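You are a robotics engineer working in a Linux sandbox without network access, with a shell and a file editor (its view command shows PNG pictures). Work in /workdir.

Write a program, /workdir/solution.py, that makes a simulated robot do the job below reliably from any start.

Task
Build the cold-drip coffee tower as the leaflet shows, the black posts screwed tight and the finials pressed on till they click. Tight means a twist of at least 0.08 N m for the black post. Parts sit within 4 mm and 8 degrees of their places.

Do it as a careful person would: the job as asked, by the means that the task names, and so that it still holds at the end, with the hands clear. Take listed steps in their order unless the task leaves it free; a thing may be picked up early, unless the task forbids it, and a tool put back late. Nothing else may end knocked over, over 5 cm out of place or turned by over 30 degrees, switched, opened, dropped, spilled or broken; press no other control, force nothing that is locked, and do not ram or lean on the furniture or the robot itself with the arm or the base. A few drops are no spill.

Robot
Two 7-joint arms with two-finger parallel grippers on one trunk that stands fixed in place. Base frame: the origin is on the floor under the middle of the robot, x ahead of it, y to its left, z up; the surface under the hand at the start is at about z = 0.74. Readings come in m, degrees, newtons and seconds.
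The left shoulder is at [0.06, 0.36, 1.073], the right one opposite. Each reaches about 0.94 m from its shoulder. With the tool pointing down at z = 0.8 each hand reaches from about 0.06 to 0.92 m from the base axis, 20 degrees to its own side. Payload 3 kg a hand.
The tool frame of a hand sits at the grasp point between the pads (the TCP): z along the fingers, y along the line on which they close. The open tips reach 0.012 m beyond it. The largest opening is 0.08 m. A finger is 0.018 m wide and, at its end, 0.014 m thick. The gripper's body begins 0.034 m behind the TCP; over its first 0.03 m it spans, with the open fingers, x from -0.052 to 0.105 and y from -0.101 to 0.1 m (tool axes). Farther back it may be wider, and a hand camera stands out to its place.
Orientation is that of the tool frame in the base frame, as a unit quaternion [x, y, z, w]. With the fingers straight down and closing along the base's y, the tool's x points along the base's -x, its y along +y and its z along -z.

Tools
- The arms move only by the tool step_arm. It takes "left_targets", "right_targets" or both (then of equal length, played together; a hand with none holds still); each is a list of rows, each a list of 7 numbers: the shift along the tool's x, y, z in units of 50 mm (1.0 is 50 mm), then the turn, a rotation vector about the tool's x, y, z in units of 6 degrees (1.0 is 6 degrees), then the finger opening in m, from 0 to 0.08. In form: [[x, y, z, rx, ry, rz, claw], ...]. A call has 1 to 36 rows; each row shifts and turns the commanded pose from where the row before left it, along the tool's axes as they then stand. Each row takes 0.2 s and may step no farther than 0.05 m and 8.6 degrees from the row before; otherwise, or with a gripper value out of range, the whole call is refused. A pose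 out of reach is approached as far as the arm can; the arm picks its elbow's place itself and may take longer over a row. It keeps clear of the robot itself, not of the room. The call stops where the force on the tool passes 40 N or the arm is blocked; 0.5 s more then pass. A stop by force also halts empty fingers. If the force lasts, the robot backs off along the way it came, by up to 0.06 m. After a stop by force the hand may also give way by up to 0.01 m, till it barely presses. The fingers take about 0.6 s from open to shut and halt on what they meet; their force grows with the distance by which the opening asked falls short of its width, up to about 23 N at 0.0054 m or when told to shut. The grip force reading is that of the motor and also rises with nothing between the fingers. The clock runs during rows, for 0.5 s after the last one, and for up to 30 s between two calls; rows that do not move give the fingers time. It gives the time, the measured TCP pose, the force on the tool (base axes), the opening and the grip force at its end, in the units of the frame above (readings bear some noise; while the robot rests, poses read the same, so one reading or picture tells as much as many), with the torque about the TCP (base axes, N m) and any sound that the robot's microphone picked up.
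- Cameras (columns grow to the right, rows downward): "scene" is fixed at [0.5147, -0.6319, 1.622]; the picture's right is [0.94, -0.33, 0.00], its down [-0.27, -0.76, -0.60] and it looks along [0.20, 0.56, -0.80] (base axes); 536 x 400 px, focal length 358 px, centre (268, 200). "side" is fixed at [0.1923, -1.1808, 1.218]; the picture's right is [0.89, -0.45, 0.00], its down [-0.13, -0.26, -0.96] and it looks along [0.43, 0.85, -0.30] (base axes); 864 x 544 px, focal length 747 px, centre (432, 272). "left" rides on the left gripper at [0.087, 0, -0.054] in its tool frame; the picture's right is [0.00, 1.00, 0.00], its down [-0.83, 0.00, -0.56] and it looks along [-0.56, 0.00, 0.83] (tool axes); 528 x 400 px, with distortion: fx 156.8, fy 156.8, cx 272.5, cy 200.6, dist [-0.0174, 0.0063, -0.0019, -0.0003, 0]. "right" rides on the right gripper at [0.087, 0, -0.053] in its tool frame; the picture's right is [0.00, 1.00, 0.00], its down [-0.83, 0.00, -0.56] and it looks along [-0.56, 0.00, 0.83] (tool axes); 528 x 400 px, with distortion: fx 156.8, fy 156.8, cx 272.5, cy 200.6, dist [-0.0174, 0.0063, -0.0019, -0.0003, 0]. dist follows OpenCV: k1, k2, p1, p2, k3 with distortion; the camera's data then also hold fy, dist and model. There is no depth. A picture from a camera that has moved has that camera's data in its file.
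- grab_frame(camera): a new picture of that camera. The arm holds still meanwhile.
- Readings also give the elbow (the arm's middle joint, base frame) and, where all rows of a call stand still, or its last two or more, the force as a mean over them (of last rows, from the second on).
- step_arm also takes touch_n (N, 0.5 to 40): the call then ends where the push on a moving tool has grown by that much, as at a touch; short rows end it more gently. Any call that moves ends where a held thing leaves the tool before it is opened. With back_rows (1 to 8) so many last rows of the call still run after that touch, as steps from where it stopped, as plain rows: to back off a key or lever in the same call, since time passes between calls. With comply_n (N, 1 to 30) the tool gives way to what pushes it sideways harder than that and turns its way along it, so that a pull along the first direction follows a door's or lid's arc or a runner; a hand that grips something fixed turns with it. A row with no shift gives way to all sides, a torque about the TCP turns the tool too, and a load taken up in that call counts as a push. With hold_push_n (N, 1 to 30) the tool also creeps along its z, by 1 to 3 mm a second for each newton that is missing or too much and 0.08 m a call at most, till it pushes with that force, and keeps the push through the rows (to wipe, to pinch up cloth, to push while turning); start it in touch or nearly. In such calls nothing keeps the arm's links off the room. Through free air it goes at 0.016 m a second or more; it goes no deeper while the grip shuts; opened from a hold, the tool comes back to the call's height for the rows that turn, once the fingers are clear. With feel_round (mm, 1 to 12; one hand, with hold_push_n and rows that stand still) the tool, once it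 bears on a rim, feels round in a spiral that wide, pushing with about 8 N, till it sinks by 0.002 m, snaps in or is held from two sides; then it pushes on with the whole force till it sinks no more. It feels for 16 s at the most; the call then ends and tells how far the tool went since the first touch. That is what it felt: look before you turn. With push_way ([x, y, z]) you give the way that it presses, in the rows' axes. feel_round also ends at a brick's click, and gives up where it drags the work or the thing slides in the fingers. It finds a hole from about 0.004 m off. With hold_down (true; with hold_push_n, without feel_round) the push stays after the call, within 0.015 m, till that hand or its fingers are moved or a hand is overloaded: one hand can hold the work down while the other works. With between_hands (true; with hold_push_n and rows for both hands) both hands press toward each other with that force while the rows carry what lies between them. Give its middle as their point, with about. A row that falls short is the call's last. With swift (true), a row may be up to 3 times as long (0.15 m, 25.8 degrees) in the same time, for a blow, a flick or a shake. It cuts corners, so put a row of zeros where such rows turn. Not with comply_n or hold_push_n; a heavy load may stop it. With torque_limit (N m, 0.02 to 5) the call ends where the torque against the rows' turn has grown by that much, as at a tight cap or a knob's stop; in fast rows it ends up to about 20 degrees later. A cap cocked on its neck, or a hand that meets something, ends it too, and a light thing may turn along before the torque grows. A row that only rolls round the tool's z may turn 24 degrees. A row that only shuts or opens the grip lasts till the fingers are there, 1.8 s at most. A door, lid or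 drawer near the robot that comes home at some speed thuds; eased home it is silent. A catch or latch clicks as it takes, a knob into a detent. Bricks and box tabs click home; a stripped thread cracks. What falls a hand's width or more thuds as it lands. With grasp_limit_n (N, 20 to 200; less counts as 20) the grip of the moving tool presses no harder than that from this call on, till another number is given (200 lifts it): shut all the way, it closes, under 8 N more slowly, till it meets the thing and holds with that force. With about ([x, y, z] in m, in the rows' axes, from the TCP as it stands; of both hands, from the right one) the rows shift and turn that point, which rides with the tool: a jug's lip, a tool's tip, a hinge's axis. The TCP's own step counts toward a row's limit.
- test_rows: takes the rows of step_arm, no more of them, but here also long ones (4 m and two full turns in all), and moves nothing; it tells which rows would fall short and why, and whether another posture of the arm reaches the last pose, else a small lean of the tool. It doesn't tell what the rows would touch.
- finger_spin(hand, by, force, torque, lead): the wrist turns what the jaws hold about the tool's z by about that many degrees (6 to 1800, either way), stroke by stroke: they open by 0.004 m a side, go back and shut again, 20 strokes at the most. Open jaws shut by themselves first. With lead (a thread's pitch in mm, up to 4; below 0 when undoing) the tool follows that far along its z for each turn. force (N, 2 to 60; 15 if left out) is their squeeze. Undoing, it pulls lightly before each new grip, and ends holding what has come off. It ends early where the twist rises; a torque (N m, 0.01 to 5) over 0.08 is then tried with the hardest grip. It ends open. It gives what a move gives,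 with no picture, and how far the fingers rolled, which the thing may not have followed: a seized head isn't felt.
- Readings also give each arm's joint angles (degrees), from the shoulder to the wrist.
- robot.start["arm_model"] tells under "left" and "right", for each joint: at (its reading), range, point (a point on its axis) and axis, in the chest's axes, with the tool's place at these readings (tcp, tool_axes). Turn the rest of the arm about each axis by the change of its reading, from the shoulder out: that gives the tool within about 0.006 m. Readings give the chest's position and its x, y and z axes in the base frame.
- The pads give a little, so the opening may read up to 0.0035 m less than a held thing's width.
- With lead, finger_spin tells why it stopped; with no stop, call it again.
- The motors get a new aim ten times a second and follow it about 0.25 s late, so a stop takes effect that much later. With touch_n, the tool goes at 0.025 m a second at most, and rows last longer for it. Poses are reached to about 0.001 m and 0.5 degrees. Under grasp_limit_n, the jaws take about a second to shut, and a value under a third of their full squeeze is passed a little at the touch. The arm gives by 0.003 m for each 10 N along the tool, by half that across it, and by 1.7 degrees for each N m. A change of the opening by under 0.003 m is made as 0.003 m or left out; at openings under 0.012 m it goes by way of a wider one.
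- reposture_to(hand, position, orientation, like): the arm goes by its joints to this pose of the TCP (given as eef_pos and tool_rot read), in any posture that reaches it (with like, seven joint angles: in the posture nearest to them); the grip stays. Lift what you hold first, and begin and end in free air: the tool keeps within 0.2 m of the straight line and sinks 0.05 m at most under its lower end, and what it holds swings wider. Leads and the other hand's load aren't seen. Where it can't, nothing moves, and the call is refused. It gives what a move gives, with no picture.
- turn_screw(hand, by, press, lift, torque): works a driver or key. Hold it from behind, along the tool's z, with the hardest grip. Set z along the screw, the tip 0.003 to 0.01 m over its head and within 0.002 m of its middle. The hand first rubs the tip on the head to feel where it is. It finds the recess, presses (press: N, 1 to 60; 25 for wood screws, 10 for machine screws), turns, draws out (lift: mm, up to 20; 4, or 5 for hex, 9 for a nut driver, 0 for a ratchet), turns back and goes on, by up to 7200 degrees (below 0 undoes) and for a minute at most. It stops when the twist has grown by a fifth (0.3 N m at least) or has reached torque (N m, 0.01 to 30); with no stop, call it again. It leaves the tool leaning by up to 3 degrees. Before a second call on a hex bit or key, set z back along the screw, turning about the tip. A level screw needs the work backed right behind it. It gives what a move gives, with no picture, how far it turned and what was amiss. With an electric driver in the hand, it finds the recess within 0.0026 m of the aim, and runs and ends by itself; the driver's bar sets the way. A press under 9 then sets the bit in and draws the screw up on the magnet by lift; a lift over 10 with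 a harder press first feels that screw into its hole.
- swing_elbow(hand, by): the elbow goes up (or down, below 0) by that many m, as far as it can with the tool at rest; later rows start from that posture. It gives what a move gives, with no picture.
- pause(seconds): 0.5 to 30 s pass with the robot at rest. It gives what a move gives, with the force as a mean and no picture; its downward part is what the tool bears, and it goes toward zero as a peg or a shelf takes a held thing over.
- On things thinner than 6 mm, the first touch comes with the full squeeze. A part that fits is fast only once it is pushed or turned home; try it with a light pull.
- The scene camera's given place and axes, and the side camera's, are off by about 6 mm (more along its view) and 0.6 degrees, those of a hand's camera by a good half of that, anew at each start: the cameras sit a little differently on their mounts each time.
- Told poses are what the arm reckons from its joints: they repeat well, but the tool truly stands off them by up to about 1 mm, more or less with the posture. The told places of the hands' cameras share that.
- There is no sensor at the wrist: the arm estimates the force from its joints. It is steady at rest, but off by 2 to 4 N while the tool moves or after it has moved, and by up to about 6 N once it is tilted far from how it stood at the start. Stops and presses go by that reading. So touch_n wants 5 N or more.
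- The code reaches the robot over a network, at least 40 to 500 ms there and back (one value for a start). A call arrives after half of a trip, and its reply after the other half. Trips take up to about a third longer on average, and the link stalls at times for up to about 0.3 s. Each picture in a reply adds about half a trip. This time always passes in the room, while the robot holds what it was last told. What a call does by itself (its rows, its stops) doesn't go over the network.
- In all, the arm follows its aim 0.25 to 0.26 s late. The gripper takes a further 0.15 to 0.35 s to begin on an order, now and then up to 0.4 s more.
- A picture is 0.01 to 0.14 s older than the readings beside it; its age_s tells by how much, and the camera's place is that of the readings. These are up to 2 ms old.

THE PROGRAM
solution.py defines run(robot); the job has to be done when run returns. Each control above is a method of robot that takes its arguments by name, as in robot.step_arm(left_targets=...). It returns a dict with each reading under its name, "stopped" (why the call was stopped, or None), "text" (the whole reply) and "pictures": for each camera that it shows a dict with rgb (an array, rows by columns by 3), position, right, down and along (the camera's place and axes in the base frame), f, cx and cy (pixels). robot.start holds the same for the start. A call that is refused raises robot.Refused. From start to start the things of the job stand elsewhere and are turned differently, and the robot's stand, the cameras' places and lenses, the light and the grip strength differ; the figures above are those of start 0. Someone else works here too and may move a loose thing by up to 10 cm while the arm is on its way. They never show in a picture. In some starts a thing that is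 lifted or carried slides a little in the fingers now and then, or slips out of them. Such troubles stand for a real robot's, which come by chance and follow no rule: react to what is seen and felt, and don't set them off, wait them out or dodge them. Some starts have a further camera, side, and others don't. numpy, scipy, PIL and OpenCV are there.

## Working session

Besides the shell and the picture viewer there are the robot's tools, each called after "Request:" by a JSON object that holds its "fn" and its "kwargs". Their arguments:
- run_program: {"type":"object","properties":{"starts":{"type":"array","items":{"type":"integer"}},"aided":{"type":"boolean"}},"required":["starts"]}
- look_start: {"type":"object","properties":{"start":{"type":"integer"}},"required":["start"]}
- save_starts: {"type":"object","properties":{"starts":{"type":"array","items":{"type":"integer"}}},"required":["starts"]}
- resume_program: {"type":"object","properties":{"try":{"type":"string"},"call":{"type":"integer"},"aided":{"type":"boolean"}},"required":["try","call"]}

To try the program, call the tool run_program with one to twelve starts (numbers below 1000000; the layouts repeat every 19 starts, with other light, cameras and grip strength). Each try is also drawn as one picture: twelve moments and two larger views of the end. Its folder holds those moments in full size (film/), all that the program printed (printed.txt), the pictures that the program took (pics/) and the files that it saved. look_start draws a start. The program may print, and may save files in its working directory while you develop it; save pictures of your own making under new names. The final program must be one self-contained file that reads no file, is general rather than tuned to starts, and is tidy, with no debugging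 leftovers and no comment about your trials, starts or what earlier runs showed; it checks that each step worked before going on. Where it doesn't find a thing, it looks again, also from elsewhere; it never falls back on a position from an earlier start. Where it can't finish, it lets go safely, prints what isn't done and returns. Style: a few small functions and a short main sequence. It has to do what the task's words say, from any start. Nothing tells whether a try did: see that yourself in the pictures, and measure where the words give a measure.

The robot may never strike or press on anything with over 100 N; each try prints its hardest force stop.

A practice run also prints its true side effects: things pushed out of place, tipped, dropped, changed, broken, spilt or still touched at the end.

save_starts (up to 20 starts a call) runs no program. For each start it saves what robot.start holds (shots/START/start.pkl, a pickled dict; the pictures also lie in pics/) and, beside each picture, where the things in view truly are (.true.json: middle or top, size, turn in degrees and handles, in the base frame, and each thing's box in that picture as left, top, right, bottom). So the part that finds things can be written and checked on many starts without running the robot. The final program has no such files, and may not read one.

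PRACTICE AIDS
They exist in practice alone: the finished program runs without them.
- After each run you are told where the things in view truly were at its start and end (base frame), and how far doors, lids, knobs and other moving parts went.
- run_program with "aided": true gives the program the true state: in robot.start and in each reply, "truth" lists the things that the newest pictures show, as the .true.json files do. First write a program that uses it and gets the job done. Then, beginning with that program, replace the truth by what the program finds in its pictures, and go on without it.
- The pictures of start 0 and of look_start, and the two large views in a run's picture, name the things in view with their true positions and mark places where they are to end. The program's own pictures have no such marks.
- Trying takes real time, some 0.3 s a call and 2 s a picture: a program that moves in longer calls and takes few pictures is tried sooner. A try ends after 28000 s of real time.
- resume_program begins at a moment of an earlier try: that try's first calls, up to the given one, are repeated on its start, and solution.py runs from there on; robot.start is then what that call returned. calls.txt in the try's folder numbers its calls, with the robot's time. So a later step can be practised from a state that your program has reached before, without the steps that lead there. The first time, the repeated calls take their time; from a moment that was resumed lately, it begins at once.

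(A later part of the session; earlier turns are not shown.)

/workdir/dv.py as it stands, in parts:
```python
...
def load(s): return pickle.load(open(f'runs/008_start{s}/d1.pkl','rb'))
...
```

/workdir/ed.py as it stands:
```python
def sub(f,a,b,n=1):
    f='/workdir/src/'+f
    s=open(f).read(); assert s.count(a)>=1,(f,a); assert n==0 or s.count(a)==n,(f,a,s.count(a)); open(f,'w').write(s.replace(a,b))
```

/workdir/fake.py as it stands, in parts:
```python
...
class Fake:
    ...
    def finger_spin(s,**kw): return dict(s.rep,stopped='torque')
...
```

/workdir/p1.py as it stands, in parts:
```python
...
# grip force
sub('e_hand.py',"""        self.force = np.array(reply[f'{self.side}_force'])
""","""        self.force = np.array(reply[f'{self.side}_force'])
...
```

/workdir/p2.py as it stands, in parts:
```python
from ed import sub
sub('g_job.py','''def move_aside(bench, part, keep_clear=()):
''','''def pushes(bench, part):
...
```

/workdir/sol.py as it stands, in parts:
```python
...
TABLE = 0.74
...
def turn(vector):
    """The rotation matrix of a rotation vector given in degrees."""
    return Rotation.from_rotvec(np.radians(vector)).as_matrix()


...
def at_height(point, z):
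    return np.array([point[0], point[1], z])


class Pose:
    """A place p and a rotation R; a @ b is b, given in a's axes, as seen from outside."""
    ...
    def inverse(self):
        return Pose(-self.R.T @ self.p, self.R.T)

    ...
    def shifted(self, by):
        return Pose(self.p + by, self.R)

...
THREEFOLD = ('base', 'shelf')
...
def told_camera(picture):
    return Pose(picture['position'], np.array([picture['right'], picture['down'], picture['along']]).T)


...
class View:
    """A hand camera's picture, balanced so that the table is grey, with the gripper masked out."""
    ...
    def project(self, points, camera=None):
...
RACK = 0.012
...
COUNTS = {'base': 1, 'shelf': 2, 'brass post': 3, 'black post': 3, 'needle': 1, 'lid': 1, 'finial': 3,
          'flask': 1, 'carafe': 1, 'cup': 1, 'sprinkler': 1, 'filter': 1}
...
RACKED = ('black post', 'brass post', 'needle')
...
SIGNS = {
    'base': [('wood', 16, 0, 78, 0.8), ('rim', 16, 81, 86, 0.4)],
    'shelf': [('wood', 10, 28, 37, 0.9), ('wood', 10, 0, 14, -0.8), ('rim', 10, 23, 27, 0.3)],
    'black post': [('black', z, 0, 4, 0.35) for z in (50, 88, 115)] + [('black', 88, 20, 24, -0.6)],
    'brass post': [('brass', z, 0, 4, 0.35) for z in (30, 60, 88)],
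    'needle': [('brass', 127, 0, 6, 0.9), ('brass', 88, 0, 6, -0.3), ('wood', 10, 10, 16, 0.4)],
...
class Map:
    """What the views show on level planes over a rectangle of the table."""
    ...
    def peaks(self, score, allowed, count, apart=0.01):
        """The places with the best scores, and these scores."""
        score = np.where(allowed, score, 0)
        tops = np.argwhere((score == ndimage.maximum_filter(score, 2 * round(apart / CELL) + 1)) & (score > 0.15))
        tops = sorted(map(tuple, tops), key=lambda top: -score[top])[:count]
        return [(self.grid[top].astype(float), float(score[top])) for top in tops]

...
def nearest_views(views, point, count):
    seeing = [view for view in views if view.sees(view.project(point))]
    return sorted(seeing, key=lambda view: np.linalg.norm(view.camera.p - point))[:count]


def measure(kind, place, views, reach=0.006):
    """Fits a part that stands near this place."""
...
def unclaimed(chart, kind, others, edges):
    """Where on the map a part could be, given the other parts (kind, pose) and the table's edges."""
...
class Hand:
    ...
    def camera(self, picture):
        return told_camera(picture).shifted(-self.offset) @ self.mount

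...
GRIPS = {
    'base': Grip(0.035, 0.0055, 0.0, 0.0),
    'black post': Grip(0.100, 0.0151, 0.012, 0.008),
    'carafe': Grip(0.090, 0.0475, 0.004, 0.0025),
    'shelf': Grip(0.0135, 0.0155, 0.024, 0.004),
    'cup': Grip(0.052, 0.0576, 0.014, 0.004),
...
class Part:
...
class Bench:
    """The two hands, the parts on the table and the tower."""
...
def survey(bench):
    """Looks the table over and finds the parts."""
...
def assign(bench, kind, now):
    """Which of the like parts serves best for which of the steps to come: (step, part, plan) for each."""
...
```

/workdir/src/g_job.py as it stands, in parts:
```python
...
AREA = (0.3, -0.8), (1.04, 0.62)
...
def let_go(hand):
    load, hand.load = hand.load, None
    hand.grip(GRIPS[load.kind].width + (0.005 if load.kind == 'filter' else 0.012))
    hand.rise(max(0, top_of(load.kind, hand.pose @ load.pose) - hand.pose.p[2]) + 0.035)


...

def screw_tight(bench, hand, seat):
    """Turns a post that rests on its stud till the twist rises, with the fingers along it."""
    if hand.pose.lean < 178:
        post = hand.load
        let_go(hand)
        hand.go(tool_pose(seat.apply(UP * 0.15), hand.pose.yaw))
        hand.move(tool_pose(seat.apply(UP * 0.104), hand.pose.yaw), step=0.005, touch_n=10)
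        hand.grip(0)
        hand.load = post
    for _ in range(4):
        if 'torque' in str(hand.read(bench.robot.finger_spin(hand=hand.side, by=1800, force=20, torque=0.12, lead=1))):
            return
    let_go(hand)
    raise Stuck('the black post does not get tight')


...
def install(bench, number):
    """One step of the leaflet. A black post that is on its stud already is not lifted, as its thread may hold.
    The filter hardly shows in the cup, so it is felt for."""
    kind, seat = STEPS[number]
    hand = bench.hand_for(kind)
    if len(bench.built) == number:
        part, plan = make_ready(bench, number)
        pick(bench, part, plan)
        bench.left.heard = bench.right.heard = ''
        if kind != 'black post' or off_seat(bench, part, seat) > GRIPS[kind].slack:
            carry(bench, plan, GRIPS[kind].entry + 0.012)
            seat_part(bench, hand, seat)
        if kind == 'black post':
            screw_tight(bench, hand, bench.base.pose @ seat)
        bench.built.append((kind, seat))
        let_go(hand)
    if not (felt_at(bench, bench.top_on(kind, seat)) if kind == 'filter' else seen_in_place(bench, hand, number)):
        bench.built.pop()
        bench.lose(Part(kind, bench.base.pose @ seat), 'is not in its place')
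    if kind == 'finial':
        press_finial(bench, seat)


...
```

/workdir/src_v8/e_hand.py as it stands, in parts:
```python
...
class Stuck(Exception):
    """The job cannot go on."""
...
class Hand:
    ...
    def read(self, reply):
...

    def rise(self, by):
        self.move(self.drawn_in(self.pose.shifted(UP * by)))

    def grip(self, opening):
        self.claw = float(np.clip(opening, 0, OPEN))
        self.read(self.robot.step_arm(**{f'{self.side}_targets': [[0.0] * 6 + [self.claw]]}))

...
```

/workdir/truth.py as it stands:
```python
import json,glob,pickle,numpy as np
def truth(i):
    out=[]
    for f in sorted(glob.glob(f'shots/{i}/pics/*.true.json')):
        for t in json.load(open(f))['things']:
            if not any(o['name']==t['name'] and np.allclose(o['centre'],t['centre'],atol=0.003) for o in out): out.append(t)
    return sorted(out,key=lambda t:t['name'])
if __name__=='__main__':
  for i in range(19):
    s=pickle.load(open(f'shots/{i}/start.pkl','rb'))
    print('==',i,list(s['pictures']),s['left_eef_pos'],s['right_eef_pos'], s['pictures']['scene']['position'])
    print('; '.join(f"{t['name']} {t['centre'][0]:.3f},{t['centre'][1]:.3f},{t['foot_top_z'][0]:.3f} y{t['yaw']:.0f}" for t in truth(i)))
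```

```bash
cd /workdir && cat > solution.py <<'E'
import numpy as np
def show(r):
    print({k[5:] if k.startswith('left') else k:(np.round(v,3).tolist() if isinstance(v,(list,np.ndarray,float)) else v) for k,v in r.items() if k.startswith('left') or k in('clock','stopped','fingers rolled','strokes','heard')})
def run(robot):
    show(robot.start)
E
python - <<'E'
import pickle,glob,numpy as np
np.set_printoptions(precision=2,suppress=True,linewidth=200)
rows=[]
for f in sorted(glob.glob('runs/0[12]*_start*/rec.pkl')):
    if f[5:8] not in('016','018','019','021'): continue
    A=pickle.load(open(f,'rb')).get('arms',[])
    for i,a in enumerate(A):
        if a[2]=='finger_spin' and A[i-1][2]!='finger_spin':
            seq=[A[i-1]]+[b for b in A[i:i+4] if b[2]=='finger_spin']
            rows.append((f[5:17],[(round(s[3][12]),round(s[3][16]),round(s[3][8],2)) for s in seq]))
print(len(rows))
for r in sorted(rows,key=lambda r:-max(abs(x[0]) for x in r[1]))[:14]: print(r)
print(np.percentile([max(abs(x[0]) for x in r[1]) for r in rows],[10,50,90]))
E
```

```text
142
('018_start169', [(14, 3, np.float64(0.23)), (48, -190, np.float64(0.3)), (37, -129, np.float64(0.28))])
('021_start188', [(13, 7, np.float64(0.22)), (48, -195, np.float64(0.3)), (33, -110, np.float64(0.27))])
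('016_start161', [(16, 10, np.float64(0.24)), (47, -196, np.float64(0.31)), (30, -102, np.float64(0.27))])
('016_start163', [(8, 4, np.float64(0.23)), (47, -197, np.float64(0.32)), (8, 37, np.float64(0.23))])
('018_start164', [(9, 1, np.float64(0.29)), (47, -198, np.float64(0.38)), (30, -106, np.float64(0.34))])
('018_start166', [(8, 25, np.float64(0.21)), (47, -196, np.float64(0.29)), (28, -91, np.float64(0.25))])
('018_start167', [(18, -1, np.float64(0.2)), (47, -197, np.float64(0.26)), (35, -127, np.float64(0.23))])
('019_start185', [(10, 26, np.float64(0.21)), (47, -195, np.float64(0.29)), (29, -92, np.float64(0.25))])
('016_start153', [(8, 0, np.float64(0.23)), (46, -191, np.float64(0.32)), (30, -104, np.float64(0.28))])
('016_start159', [(6, 7, np.float64(0.25)), (46, -193, np.float64(0.34)), (29, -100, np.float64(0.3))])
('018_start164', [(6, 80, np.float64(0.24)), (46, -190, np.float64(0.32)), (16, -32, np.float64(0.25))])
('018_start167', [(4, 3, np.float64(0.22)), (46, -196, np.float64(0.31)), (35, -129, np.float64(0.28))])
('019_start177', [(9, 6, np.float64(0.24)), (46, -195, np.float64(0.33)), (29, -102, np.float64(0.29))])
('019_start180', [(10, 7, np.float64(0.23)), (46, -195, np.float64(0.31)), (30, -105, np.float64(0.27))])
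[31.1 41.  46. ]
```

Request:
{"fn": "resume_program", "kwargs": {"try": "026_start700019", "call": 89}}

```text
start 700019: the program ran to its end; ended at 404 s after 0 calls; force stops 0; side effects: none; picture: runs/028_start700019/film.png
truly, at the start (base frame, m): tower base middle [0.681, -0.029, 0.756], turned 7.0 degrees; three-armed shelf middle [0.622, 0.247, 0.745], turned 5.0 degrees; three-armed shelf middle [0.854, 0.198, 0.745], turned -155.0 degrees; brass post middle [0.597, 0.356, 0.805], turned -69.0 degrees; brass post middle [0.653, 0.377, 0.805], turned -69.0 degrees; brass post middle [0.71, 0.398, 0.805], turned -69.0 degrees; small carafe middle [0.877, -0.122, 0.784], turned -141.0 degrees; grounds cup middle [0.887, -0.399, 0.77], turned 128.0 degrees; ceramic filter middle [0.581, 0.129, 0.765], turned -19.0 degrees; sprinkler plate middle [0.718, -0.197, 0.747], turned 131.0 degrees; water flask middle [0.598, -0.393, 0.788], turned -179.0 degrees; flask lid middle [0.889, -0.287, 0.748], turned -73.0 degrees; drip needle middle [0.757, -0.297, 0.813], turned -122.0 degrees; black post middle [0.579, 0.405, 0.816], turned -69.0 degrees; brass finial middle [0.656, -0.282, 0.75], turned -140.0 degrees; black post middle [0.635, 0.426, 0.816], turned -69.0 degrees
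truly, at the end (base frame, m): tower base middle [0.673, -0.029, 0.756], turned 4.0 degrees; three-armed shelf middle [0.622, 0.247, 0.745], turned 5.0 degrees; three-armed shelf middle [0.854, 0.198, 0.745], turned -155.0 degrees; brass post middle [0.597, 0.356, 0.805], turned -69.0 degrees; brass post middle [0.653, 0.377, 0.805], turned -69.0 degrees; brass post middle [0.709, 0.398, 0.805], turned -69.0 degrees; small carafe middle [0.877, -0.122, 0.784], turned -141.0 degrees; grounds cup middle [0.887, -0.399, 0.77], turned 128.0 degrees; ceramic filter middle [0.581, 0.129, 0.765], turned -19.0 degrees; sprinkler plate middle [0.718, -0.197, 0.747], turned 131.0 degrees; water flask middle [0.598, -0.393, 0.788], turned -179.0 degrees; flask lid middle [0.889, -0.287, 0.748], turned -73.0 degrees; drip needle middle [0.757, -0.297, 0.813], turned -122.0 degrees; black post middle [0.668, 0.035, 0.824], turned -84.0 degrees; brass finial middle [0.656, -0.282, 0.75], turned -140.0 degrees; black post middle [0.62, -0.065, 0.824], turned -115.0 degrees
{'stopped': None, 'clock': 403.9, 'eef_pos': [0.62, -0.064, 0.863], 'tool_rot': [-0.645, 0.764, -0.004, 0.002], 'force': [0.2, 0.9, 1.0], 'mean force': [0.2, 0.85, 0.77], 'ft_torque': [-0.17, 0.08, 0.14], 'opening': 0.025, 'grip_force': 0.2, 'joint angles': [-12.4, 76.6, 76.5, 85.3, -75.6, 77.6, -209.9], 'elbow': [0.382, 0.349, 1.128], 'fingers rolled': 420.0, 'strokes': 7}
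```

```bash
cd /workdir && cp clean_v8.py solution.py; sed -n 1,200p fake.py; cat runs/026_start700020/pics/$(ls runs/026_start700020/pics | grep json | sed -n 8p)| tr -d ' \n'; ls runs/026_start700020/pics | grep png | tr '\n' ' '
```

```text
# kinematic dry run of the planner on known layouts, no pictures
import sol, sys, pickle, time
from dv import *
from truth import truth
np.set_printoptions(precision=0,suppress=True)
class Fake:
    Refused=KeyboardInterrupt
    def __init__(s,start):
        s.start=dict(start); s.rep=dict(start,stopped=None,left_grip_force=30,right_grip_force=30); s.t=0; s.high={}
    def step_arm(s,touch_n=None,**kw):
        (k,rows),=kw.items(); side=k.split('_')[0]; assert 1<=len(rows)<=36
        P=Pose(s.rep[side+'_eef_pos'],Rotation.from_quat(s.rep[side+'_tool_rot']).as_matrix())
        for r in rows:
            assert np.linalg.norm(r[:3])<=1 and np.linalg.norm(r[3:6])*6<=8.6,r
            P=P@Pose(np.array(r[:3])*.05,turn(np.array(r[3:6])*6)); s.check(side,P,r[6])
        s.t+=.2*len(rows)+.8
        op=rows[-1][6] or (GRIPS[s.cur.kind].width if s.cur else 0)
        s.rep=dict(s.rep,heard='snap',**{side+'_eef_pos':P.p,side+'_tool_rot':Rotation.from_matrix(P.R).as_quat(),side+'_opening':op})
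        return s.rep
    def swing_elbow(s,**kw): return s.rep
    def finger_spin(s,**kw): return dict(s.rep,stopped='torque')
    def check(s,side,P,op):
        h=getattr(s.b,side); c=clearance(h,P,s.b.room([s.cur])._replace(back=9,left=9)); lc=9
        if h.load and s.flying:
            pts=np.vstack(hulls_of(h.load.kind,P@h.load.pose))[::3]; cols=s.b.room().columns; cols=cols[cols[:,3]>s.floor+.003]
            lc=np.maximum(beside(pts,cols),pts[:,2:]-cols[:,3]).min()
        if h.spare_reach(P)<0.002 or not -200<h.twist(P)<110 or c<0.003 or lc<0.004: k=s.cur.kind if s.cur else ''; s.bad[k]=np.minimum(s.bad.get(k,99),[h.spare_reach(P)*1e3,155-abs(h.twist(P)+45),c*1e3,lc*1e3])
_take=sol.take
def take(bench,part,plan):
    F.cur=part; F.takes=getattr(F,'takes',0)+1
    if F.takes==getattr(F,'someone',-1) and part.kind not in RACKED and standing(part.pose):
        for t in range(300):
            q=part.pose.shifted(rng.uniform(.05,.1)*heading(rng.uniform(0,360))); c=np.array(columns_of(part.kind,q))
            if (beside(c,B.room([part]).columns)-c[:,2:3]).min()>.012 and (c[:,0]-c[:,2]).min()>B.edges[0]+.01 and (c[:,0]+c[:,2]).max()<B.edges[0]+.46 and gap(q.p,B.hand_for(part.kind).shoulder)<.88:
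                part.pose=q; LOG.append('[%s moved]'%part.kind); bench.lose(part,'x')
    _take(bench,part,plan)
_travel=sol.travel
def travel(bench,hand,goal):
    if hand.load: F.flying=True; F.floor=underside(hand.load.kind,hand.pose@hand.load.pose)
    t=time.process_time(); _travel(bench,hand,goal); F.flying=False; F.cpu=max(F.cpu,time.process_time()-t)
_push=sol.push_clear
def push(b,p):
    F.cur=p; _push(b,p)
sol.push_clear=push
def lower(h,tool,e): h.go(tool); return 0
def note(tag,kind,*a):
    if a and isinstance(a[0],Plan):
        p=a[0]
        if tag!='plan' or 2.2<p.cost<1e9: LOG.append('%s %s %.1f%s'%(tag,kind,p.cost,(' p%.0f'%(180-p.put.lean) if p.put else '')+(' %s%.0fmm'%(p.hand.side[0],gap(p.put.p,p.take.p)*1e3) if tag!='plan' and p.put else '')))
class V:
    def cover(s,h): pass
sol.take=take; sol.travel=travel; sol.lower=lower; sol.note=note; Hand.look=lambda s:V()
sol.fit=lambda sh,p,*a,**k:Fit(p,1,None); sol.Map=lambda *a:0; sol.search=lambda *a:[B.base.pose]; sol.locate=lambda sh,ps,*a:Fit(ps[len(ps)//2],1,None)
def find_part(bench,kind,near):
    p=F.cur; p.move_before=None; p.moved=False; sol.look_round(bench,near,.96,3); k=p.kind
    p.pose=upright(at_height(p.pose.p,TABLE)) if standing(p.pose) else resting(k,at_height(middle(k,p.pose),TABLE),p.pose.yaw,180 if upended(p.pose) else LYING[k]); bench.parts.append(p)
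sol.find_part=find_part
FRONT={0:.48,1:.49,2:.49,3:.39,4:.44,5:.38,6:.48,10:.49,11:.49,13:.38}
LEAF={0: (0.94, -0.084, 4.6), 1: (0.923, -0.114, -0.3), 2: (0.963, -0.068, -2.0), 3: (0.877, 0.006, 5.4), 4: (0.896, -0.17, 3.8), 5: (0.847, -0.078, -0.6), 6: (0.985, -0.087, 2.1), 7: (0.836, -0.049, 11.9), 8: (0.874, 0.026, -3.8), 9: (0.833, -0.078, 4.4), 10: (0.968, -0.034, 6.9), 11: (0.964, -0.063, 6.7), 13: (0.866, -0.027, -0.9), 15: (0.867, -0.016, -6.5), 12: (0.875, 0.031, 5.2), 14: (0.779, -0.128, -1.8), 16: (0.909, -0.148, 3.4), 17: (0.845, -0.081, -6.2), 18: (0.963, -0.088, -2.5)}
import os
sol.print=lambda *a:0
def layout(i,rng):
    T=truth(i); parts=[Part(NAME[t['name']],tpose(t) if NAME[t['name']] in THREEFOLD else Pose(tpose(t).p)) for t in T]
    bl=sorted([p for p in parts if p.kind=='black post'],key=lambda p:p.pose.p[0]); parts.append(Part('black post',Pose(2*bl[1].pose.p-bl[0].pose.p)))
    front=FRONT.get(i,min(p.pose.p[0] for p in parts)-.04)
    while sum(p.kind=='finial' for p in parts)<3:
        q=np.array([front+rng.uniform(.05,.38),rng.uniform(-.55,-.05),.74])
        if all(gap(q,p.pose.p)>CORES[p.kind]+.05+.04*(p.kind=='shelf') for p in parts): parts.append(Part('finial',Pose(q)))
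    return parts,front
def surveyed(l):
    import glob,os
    if os.path.exists(f'states/{l}.pkl'):
        st=pickle.load(open(f'states/{l}.pkl','rb')); return [Part(k,Pose(p,R)) for k,p,R in st['parts']],st['edges'][0]
RAD={'base':.084,'shelf':.077,'carafe':.038,'flask':.036,'cup':.029,'sprinkler':.029,'lid':.028,'filter':.02,'finial':.01,'needle':.027}
def random_layout(rng):
  while True:
    front=rng.uniform(.38,.49); b=np.array([front+rng.uniform(.2,.32),rng.uniform(-.2,.055),.74])
    parts=[Part('base',upright(b,rng.uniform(0,360)))]; c=b+[rng.uniform(-.12,.08),rng.uniform(.35,.44),.012]; R=upright(c,rng.uniform(-30,10))
    parts+=[Part(k,Pose(R.apply([x,y,0]))) for k,y in(('brass post',-.026),('black post',.026)) for x in(-.06,0,.06)]
    for k,n in COUNTS.items():
        if k in('base','brass post','black post'): continue
        for _ in range(n):
            for t in range(200):
                y=rng.uniform(0,.3) if k=='shelf' else rng.uniform(-.29,-.15) if k=='needle' else rng.uniform(-.5,.15)
                q=np.array([b[0]+rng.uniform(-.16,.08) if k=='needle' else front+rng.uniform(.045,.42),b[1]+y,.74])
                if all(gap(q,p.pose.p)>RAD.get(p.kind,.025)+RAD[k]+.022+.02*(p.kind=='base') for p in parts) and gap(q,(.06,.36 if k=='shelf' else -.36))<(.83 if k=='shelf' else .89):
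                    parts.append(Part(k,upright(q+UP*.012*(k=='needle'),rng.uniform(0,360)*(k=='shelf')))); break
    if len(parts)==19: return parts,front
def topple(B,rng,kind):
    p=B.of_kind(kind)[0]
    for t in range(500):
        q=resting(kind,at_height(p.pose.p,TABLE)+np.r_[rng.normal(0,.07,2),0],rng.uniform(0,360),180 if kind in UPENDED and rng.random()<.7 else LYING[kind]); c=np.array(columns_of(kind,q))
        if (beside(c,B.room([p]).columns)-c[:,2:3]).min()>.002 and c[:,0].min()>B.edges[0]+.01 and c[:,0].max()<B.edges[0]+.44 and c[:,1].max()<B.walls[1]-.03: p.pose=q; LOG.append('[%s falls %.0f]'%(kind,q.lean)); return
if __name__=='__main__':
  FALL=os.environ.get('FALL')
  for i in map(int,sys.argv[1:]):
    rng=np.random.default_rng(i); LOG=[]; t0=time.time()
    parts,front=layout(i%19,rng) if i<1000 else random_layout(rng)
    if i<1000 and (st:=surveyed(i%19)): parts,front=st
    F=Fake(pickle.load(open(f'shots/{i%19}/start.pkl','rb'))); B=F.b=Bench(F); F.cur=None; F.bad={}; F.flying=False; F.cpu=0
    B.base=[p for p in parts if p.kind=='base'][0]; B.parts=[p for p in parts if p is not B.base]; B.edges=(front,min(p.pose.p[1] for p in parts)-.1,.6)
    lf=LEAF[i%19] if i<1000 else (front+.48,-.05,0); B.fixtures=holder_columns(B.things())+leaflet_columns(upright([*lf[:2],.74],lf[2])); B.walls=front+.45,max(p.pose.p[1] for p in parts)+.11
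    F.someone=rng.integers(1,22) if i>=19 else -1
    fall=rng.choice([n for n,(k,_) in enumerate(STEPS) if k in (LYING if FALL=='1' else FALL.split(','))]) if FALL else -1
    try:
        for n in range(len(STEPS)):
            if n==fall: topple(B,rng,STEPS[n][0])
            sol.persist(B,sol.install,n)
            if FALL and n==fall and STEPS[n][0]!=STEPS[min(n+1,17)][0]: break
            if FALL and n<fall: LOG.clear()
        sol.withdraw(B)
    except Exception as e:
        import traceback; LOG.append('EXC %r %s'%(e,traceback.format_exc().split('\n')[-4:-2] if not isinstance(e,Stuck) else ''))
    print(i,'%.0fs cpu%.0f/%.1f'%(F.t,time.time()-t0,F.cpu),'; '.join(LOG),F.bad or '',flush=True)
{"position":[0.4445,-0.3028,1.0541],"right":[-0.0042,1.0,0.004],"down":[0.8259,0.0011,0.5638],"along":[0.5638,0.0056,-0.8259],"f":156.8,"cx":272.5,"cy":200.6,"fy":156.8,"dist":[-0.0174,0.0063,-0.0019,-0.0003,0],"model":"radial","age_s":0.025}000_left.png 000_right.png 000_scene.png 000_side.png 003_right.png 006_right.png 008_right.png 011_right.png 013_right.png 016_right.png 019_right.png 021_right.png 024_right.png 026_right.png 029_right.png 033_left.png 036_left.png 038_left.png 041_left.png 043_left.png 045_left.png 048_left.png 051_left.png 053_left.png 058_left.png 067_left.png 078_left.png 082_left.png 089_left.png 099_left.png 
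```

```bash
cd /workdir && cat > replay.py <<'E'
# offline survey from a clean run's saved pictures: B=surveyed('026_start700020')
import sol,glob,json,pickle
from sol import *
from PIL import Image
np.set_printoptions(precision=1,suppress=True,linewidth=200)
def pics(run):
    out=[]
    for p in sorted(glob.glob(f'runs/{run}/pics/*.png')):
        n=p.split('/')[-1]
        if n.startswith('000'): continue
        j=json.load(open(p[:-3]+'json')); j={k:np.array(v) if isinstance(v,list) else v for k,v in j.items()}
        j['rgb']=np.array(Image.open(p).convert('RGB')); j['name']=n; out.append(j)
    return out
class Replay:
    Refused=KeyboardInterrupt
    def __init__(s,run):
        s.start=pickle.load(open('shots/0/start.pkl','rb')); s.rep=dict(s.start,stopped=None); s.pics=pics(run); s.i=0
    def step_arm(s,**kw):
        k=[k for k in kw if k.endswith('targets')][0]; side=k.split('_')[0]
        P=Pose(s.rep[side+'_eef_pos'],Rotation.from_quat(s.rep[side+'_tool_rot']).as_matrix())
        for r in kw[k]: P=P@Pose(np.array(r[:3])*.05,turn(np.array(r[3:6])*6))
        s.rep=dict(s.rep,**{side+'_eef_pos':P.p,side+'_tool_rot':Rotation.from_matrix(P.R).as_quat()}); return s.rep
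    def grab_frame(s,camera):
        p=s.pics[s.i]; s.i+=1; assert camera in p['name'],p['name']; return {'pictures':{camera:p}}
def note(tag,kind,*a):
    if a and isinstance(a[0],Fit): print(tag,kind,'sup %.2f'%a[0].support,a[0].pose.p*1e3,'lean %.0f yaw %.0f'%(a[0].pose.lean,a[0].pose.yaw))
    elif a and isinstance(a[0],Plan): print(tag,kind,'cost %.2f'%a[0].cost)
sol.note=note
def surveyed(run):
    import os
    f=f'states/{run}.pkl'; R=Replay(run); B=Bench(R)
    if not os.path.exists(f):
        survey(B); pickle.dump((R.i,[(p.kind,p.pose) for p in [B.base]+B.parts],B.edges,B.walls,B.fixtures,B.lost,[(h.mount,h.offset) for h in B.hands]),open(f,'wb'))
    R.i,th,B.edges,B.walls,B.fixtures,B.lost,m=pickle.load(open(f,'rb')); B.base,*B.parts=[Part(*t) for t in th]
    for h,(a,b) in zip(B.hands,m): h.mount,h.offset=a,b
    return B
def view(B,name,opening=.08):
    p=[p for p in B.robot.pics if p['name'].startswith(name)][0]; h=B.left if 'left' in p['name'] else B.right
    c=told_camera(p).shifted(-h.offset); nom=Pose([.087,0,-.0535],np.array([[0,1,0],[-.8277,0,-.5612],[-.5612,0,.8277]]).T)
    return View(p,h.camera(p),c@nom.inverse(),opening)
E
cat > t80.py <<'E'
from replay import *
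B=surveyed('026_start700020')
for p in [B.base]+B.parts:
    if 'post' in p.kind or p.kind in THREEFOLD: print(p.kind,p.pose.p*1e3,p.pose.yaw)
print(B.walls,B.edges,B.lost)
for n,p,pl in assign(B,'black post',0): print(n,p.pose.p*1e3,pl.cost)
E
OMP_NUM_THREADS=1 python t80.py
```

```text
calib base sup 0.85 [717.5  55.6 740. ] lean 0 yaw 20
calib shelf sup 0.81 [539.2  70.5 740. ] lean 0 yaw 66
base [717.5  55.6 740. ] 20.054421520478343
shelf [575.  260.2 740. ] 103.18861372515153
shelf [539.2  70.5 740. ] 65.99131610335525
brass post [774.1 438.6 752. ] 0.0
brass post [665.4 387.8 752. ] 0.0
brass post [719.2 412.5 752. ] 0.0
black post [643.1 434.3 752. ] 0.0
black post [751.1 485.7 752. ] 0.0
black post [ 443.4 -571.8  752. ] 0.0
(np.float32(0.842), np.float64(0.5956938127475476)) (np.float32(0.392), np.float32(-0.572), np.float32(0.496)) []
0 [643.1 434.3 752. ] 0.07326004028026445
1 [751.1 485.7 752. ] 0.12231907546371831
2 [ 443.4 -571.8  752. ] inf
```

```bash
cd /workdir; cat > t81.py <<'E'
from replay import *
import sys
run=sys.argv[1]; B=surveyed(run)
n=B.robot.i; V=[view(B,p['name']) for p in B.robot.pics[:n]]
chart=Map(V,*AREA); things=[]
for kind,count in COUNTS.items():
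    if kind in('black post',):
        for place,score in chart.peaks(chart.score(SIGNS[kind]),unclaimed(chart,kind,things,B.edges),count+6):
            r=measure(kind,at_height(place,TABLE+RACK*(kind in RACKED)),V,0.01); print(kind,place[:2]*1e3,'score %.2f sup %.2f'%(score,r.support),r.pose.p*1e3,[v.picture['name'][:3] for v in nearest_views(V,place+UP*.752,4)])
    things+=[(p.kind,p.pose) for p in [B.base]+B.parts if p.kind==kind]
ims=[]
for pt in([.696,.46,.8],[.443,-.572,.8]):
    row=[]
    for v in nearest_views(V,np.array(pt),4):
        u=v.project(np.array(pt)).round().astype(int); im=np.pad(v.picture['rgb'],((80,80),(80,80),(0,0)))[u[1]+20:u[1]+140,u[0]+20:u[0]+140]
        row.append(cv2.resize(im,None,fx=3,fy=3,interpolation=cv2.INTER_CUBIC))
    ims.append(np.hstack(row+[row[0]*0]*(4-len(row))))
Image.fromarray(np.vstack(ims)).save('pics/a.png')
E
OMP_NUM_THREADS=1 python t81.py 026_start700020
```

```text
black post [754. 490.] score 0.95 sup 0.61 [751.1 485.7 752. ] ['036', '033', '024', '041']
black post [642. 436.] score 0.94 sup 0.83 [643.1 434.3 752. ] ['036', '033', '041', '024']
black post [ 444. -562.] score 0.74 sup 0.38 [ 443.4 -571.8  752. ] ['003', '011', '008', '048']
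black post [778. 480.] score 0.58 sup 0.25 [772.6 470.4 752. ] ['036', '033', '024', '041']
black post [786. 460.] score 0.55 sup 0.39 [781.7 446.6 752. ] ['036', '033', '041', '045']
black post [390. 466.] score 0.55 sup 0.13 [401.8 469.1 752. ] ['033', '036', '045', '053']
black post [692. 462.] score 0.55 sup 0.72 [697.2 460.4 752. ] ['036', '033', '024', '041']
black post [396. 446.] score 0.52 sup 0.12 [401.5 440.9 752. ] ['033', '041', '036', '045']
black post [404. 424.] score 0.50 sup 0.15 [401.9 413.8 752. ] ['033', '041', '036', '045']
```

View /workdir/pics/a.png

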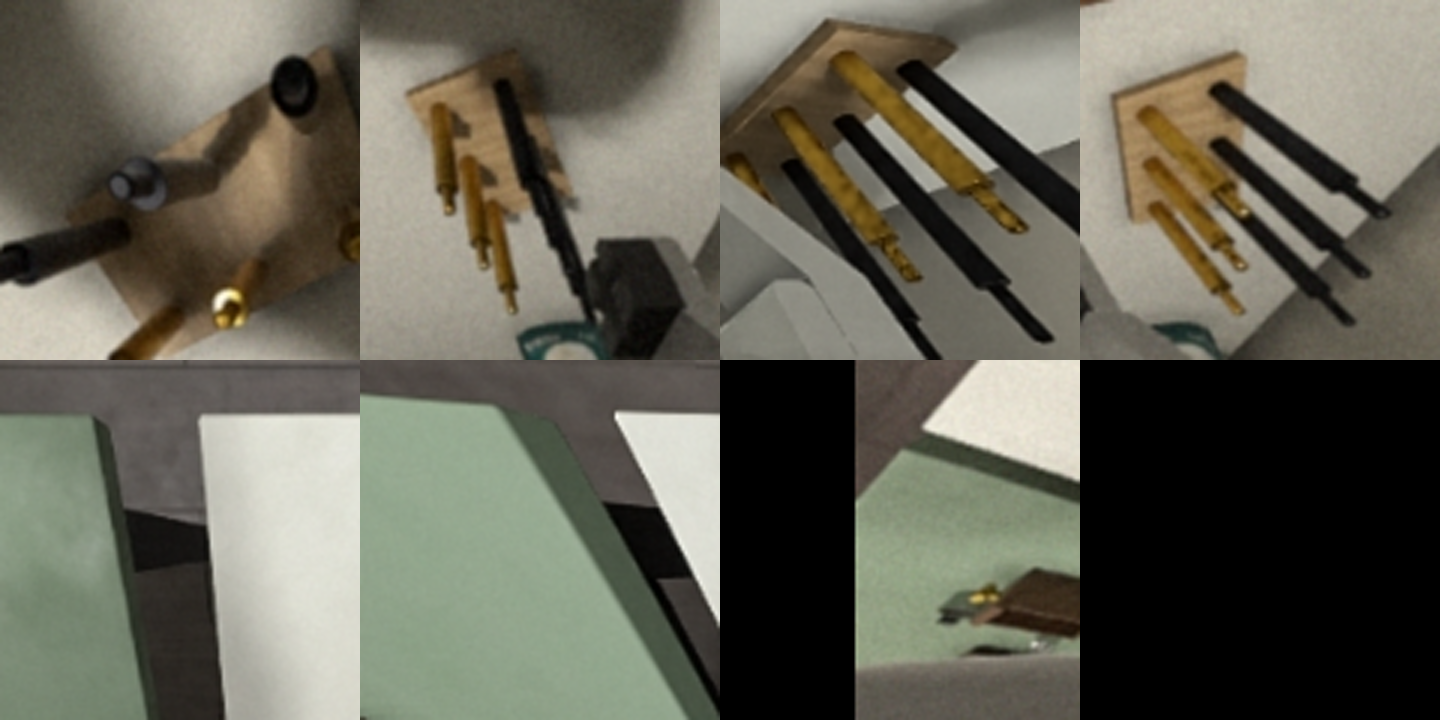

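```bash
cd /workdir && cat > lastn.py <<'E'
import sys,glob
from PIL import Image,ImageDraw
W,H=396,300
rows=[a.split(':') for a in sys.argv[1:]]
im=Image.new('RGB',(4*W,len(rows)*H))
for r,(run,ks) in enumerate(rows):
    ps=[p for p in sorted(glob.glob(f'runs/{run}/pics/*.png'))]
    print(run,' '.join(p.split('/')[-1][:5] for p in ps[-50:]))
    for i,k in enumerate(ks.split(',')):
        f=ps[int(k)] if k[0]=='-' else [p for p in ps if p.split('/')[-1].startswith(k)][0]
        p=Image.open(f).convert('RGB').crop((70,10,470,313)).resize((W,H),Image.LANCZOS).point(lambda v:int(255*(v/255)**0.8))
        ImageDraw.Draw(p).text((4,4),run[-6:]+' '+f.split('/')[-1],fill=(255,255,0)); im.paste(p,(i*W,r*H))
im.save('pics/a.png')
E
python lastn.py 026_start700013:-5,-4,-2,-1 026_start700024:-5,-4,-2,-1 026_start700022:-39,-38,-37,-36
```

```text
026_start700013 142_l 152_l 154_l 156_l 158_l 160_l 162_l 169_l 175_l 181_r 187_r 193_r 195_r 203_r 214_r 221_r 227_r 230_l 237_l 243_l 245_l 251_l 258_l 261_l 267_l 273_l 276_l 282_l 288_l 292_r 299_r 305_r 312_r 318_r 325_r 332_r 339_r 345_r 353_r 359_r 365_r 367_r 373_r 380_r 382_r 392_r 394_r 396_r 398_r 400_r
026_start700024 254_r 261_r 272_r 278_r 285_r 288_l 295_l 301_l 305_l 311_l 317_l 320_l 327_l 333_l 335_l 345_l 347_l 349_l 351_l 354_l 356_l 366_l 368_l 370_l 372_l 374_l 376_l 384_l 390_l 393_r 399_r 405_r 413_r 420_r 426_r 434_r 441_r 447_r 454_r 460_r 466_r 469_r 476_r 482_r 484_r 494_r 496_r 498_r 500_r 502_r
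026_start700022 169_l 171_l 173_l 177_l 179_l 181_l 183_l 185_l 190_l 192_l 195_l 198_l 200_l 202_l 205_r 208_r 210_r 215_l 218_l 222_r 224_r 226_r 228_r 231_r 234_l 236_l 242_l 244_l 247_r 249_r 251_r 254_r 256_r 258_r 262_r 264_r 266_r 269_r 271_r 273_r 275_r 279_r 282_r 284_r 286_r 288_r 290_r 292_r 294_r 296_r
```

View /workdir/pics/a.png

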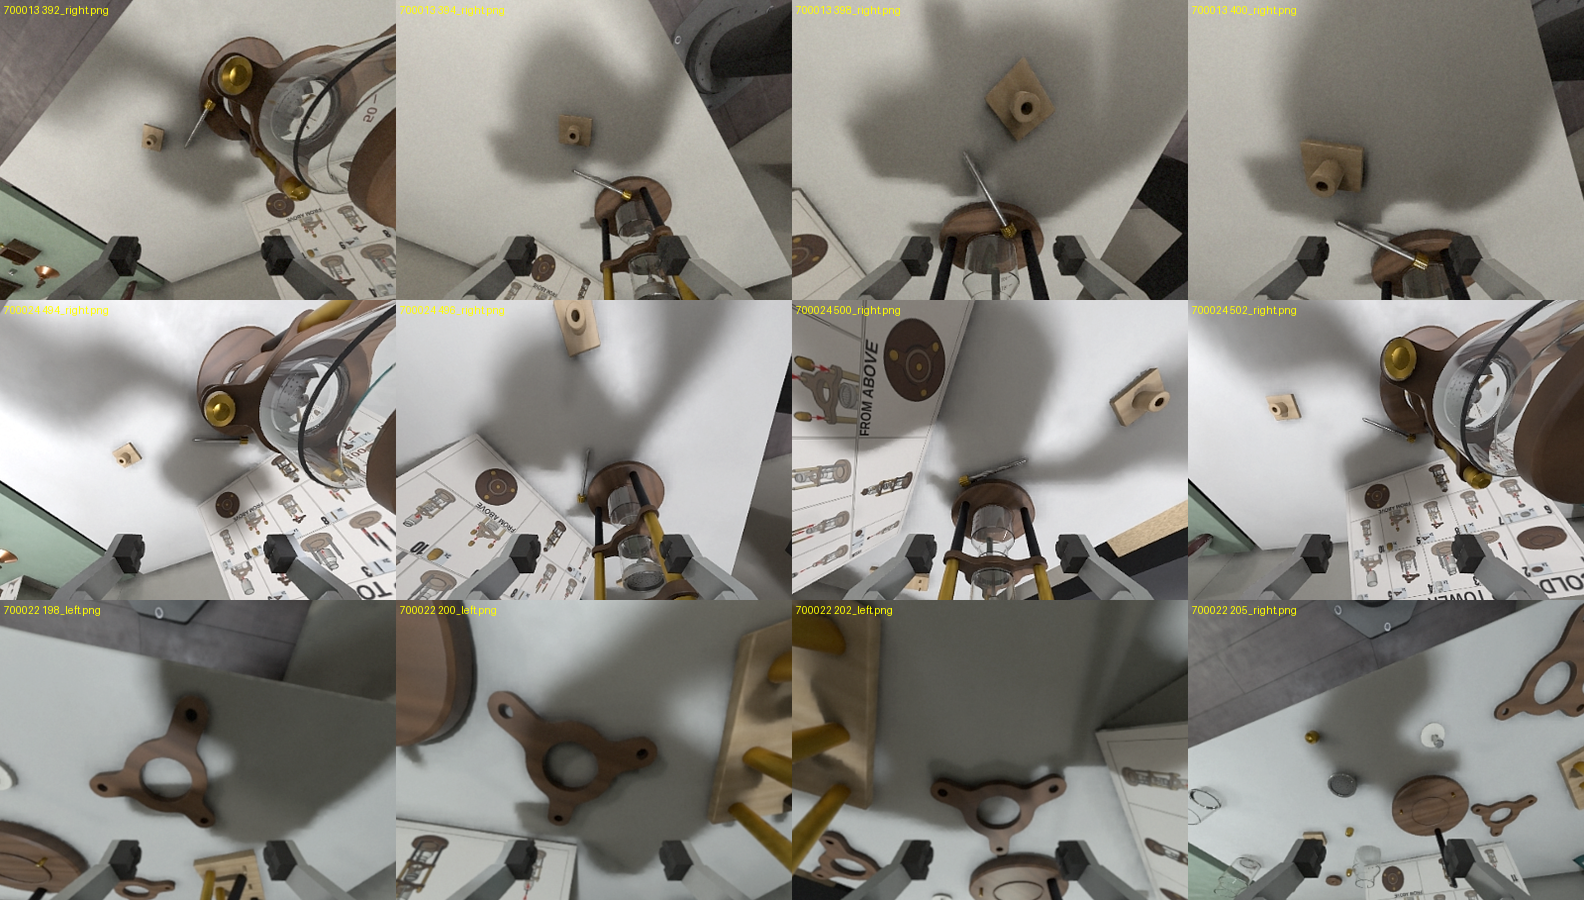

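```bash
cd /workdir; ls runs/026_start700022/pics | grep png | cut -c1-5 | sed -n 24,50p | tr '\n' ' '; python - <<'E'
import glob
ps=sorted(glob.glob('/workdir/runs/026_start700022/pics/*.png'))
print(len(ps))
E
```

```text
052_l 055_l 069_r 071_r 076_l 084_l 094_l 099_l 110_l 112_l 114_l 117_l 119_l 125_l 127_l 129_l 131_l 134_l 138_l 141_l 143_l 145_l 147_l 152_l 154_l 159_l 162_l 102
```

```bash
cd /workdir && python lastn.py 026_start700022:099,110,112,114 026_start700022:117,119,125,127 >/dev/null; sed -n 84,104p runs/026_start700022/calls.txt | tr '\n' ';'
```

```text
84 268.5 s step_arm;85 269.3 s step_arm;86 270.5 s step_arm;87 271.5 s step_arm;88 273.8 s step_arm;89 273.9 s grab_frame;90 277.0 s step_arm;91 277.1 s grab_frame;92 280.6 s step_arm;93 280.7 s grab_frame;94 290.7 s step_arm;95 290.8 s grab_frame;96 296.2 s step_arm;97 296.3 s grab_frame;98 302.6 s step_arm;99 303.4 s step_arm;100 304.9 s reposture_to;101 308.1 s step_arm;102 308.2 s grab_frame;103 312.9 s step_arm;104 313.0 s grab_frame;
```

View /workdir/pics/a.png

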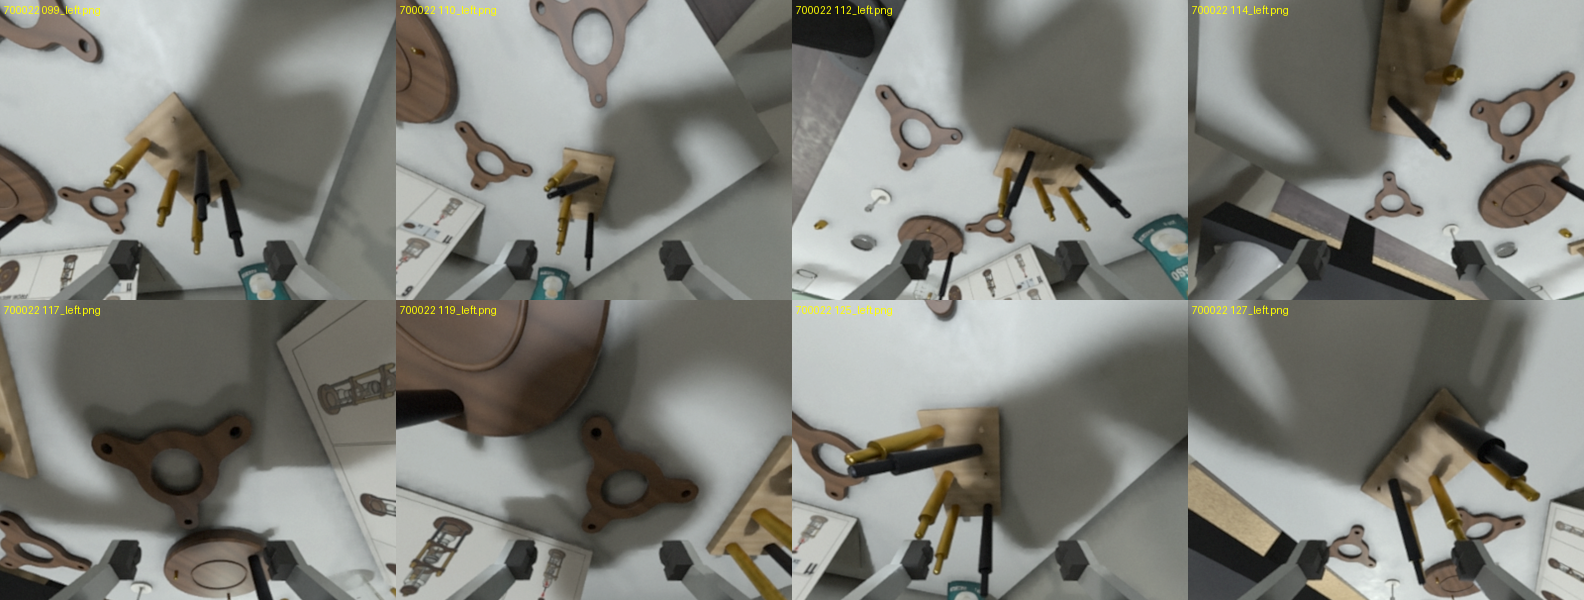

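```bash
cd /workdir
python - <<'E'
from ed import sub
sub('e_hand.py','''    def rise(self, by):
''','''    def unwind(self, opening):
        """Opens the fingers and rolls them back about their axis if the last joint is far round."""
        if self.joints[6] < -90:
            self.grip(opening)
            rows = [[0.0] * 5 + [-3.0, self.claw]] * round(-self.joints[6] / 18)
            self.read(self.robot.step_arm(**{f'{self.side}_targets': rows}))

    def screw(self, opening):
        """Screws for a minute at most, and tells whether the twist has risen to tight."""
        self.unwind(opening)
        stopped = self.read(self.robot.finger_spin(hand=self.side, by=1800, force=20, torque=0.12, lead=1))
        self.unwind(opening)
        return 'torque' in str(stopped)

    def rise(self, by):
''')
sub('g_job.py','''    for _ in range(4):
        if 'torque' in str(hand.read(bench.robot.finger_spin(hand=hand.side, by=1800, force=20, torque=0.12, lead=1))):
            return
    let_go(hand)
    raise Stuck('the black post does not get tight')
''','''    if not any(hand.screw(GRIPS['black post'].width + 0.012) for _ in range(4)):
        let_go(hand)
        raise Stuck('the black post does not get tight')
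''')
sub('g_job.py','def screw_tight(bench, hand, seat):','def screw_tight(hand, seat):')
sub('g_job.py','screw_tight(bench, hand, bench.base.pose @ seat)','screw_tight(hand, bench.base.pose @ seat)')
E
sh build.sh; python final.py
cat > t82.py <<'E'
# survey margins on saved clean runs
from replay import *
import replay,sys
sol.note=lambda *a:0
for run in sys.argv[1:]:
    try: B=surveyed(run)
    except Exception as e: print(run,'EXC',repr(e)); continue
    V=[view(B,p['name']) for p in B.robot.pics[:B.robot.i]]
    chart=Map(V,*AREA); things=[]; out={}
    for kind,count in COUNTS.items():
        al=unclaimed(chart,kind,things,B.edges); rows=[]
        wood=chart.score([('wood',10,10,16,1.0)])
        for place,score in chart.peaks(chart.score(SIGNS[kind]),al,3*count+3):
            r=measure(kind,at_height(place,TABLE+RACK*(kind in RACKED)),V,0.01)
            ij=np.unravel_index(np.argmin(np.linalg.norm(chart.grid-place,axis=2)),wood.shape)
            rows.append((*r.pose.p[:2],score,r.support,wood[ij]))
        out[kind]=np.array(rows); things+=[(p.kind,p.pose) for p in [B.base]+B.parts if p.kind==kind]
    pickle.dump((out,[(k,p.p) for k,p in things]),open(f'states/{run}_cand.pkl','wb'))
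E
ls -d runs/02[456]_start* | sed 's/runs\///' > /tmp/rl; (OMP_NUM_THREADS=1 nohup python t82.py $(sed -n '1~2p' /tmp/rl) > /tmp/t82a.log 2>&1 &) ; sleep 1
```

```text
1999 lines, longest 120
[(19, 'take'), (20, 'calibrate'), (20, 'slide_base'), (21, 'install'), (21, 'silhouette'), (23, 'any_pose'), (25, 'find_part'), (28, 'make_ready'), (33, 'move_aside'), (38, 'fit')]
```

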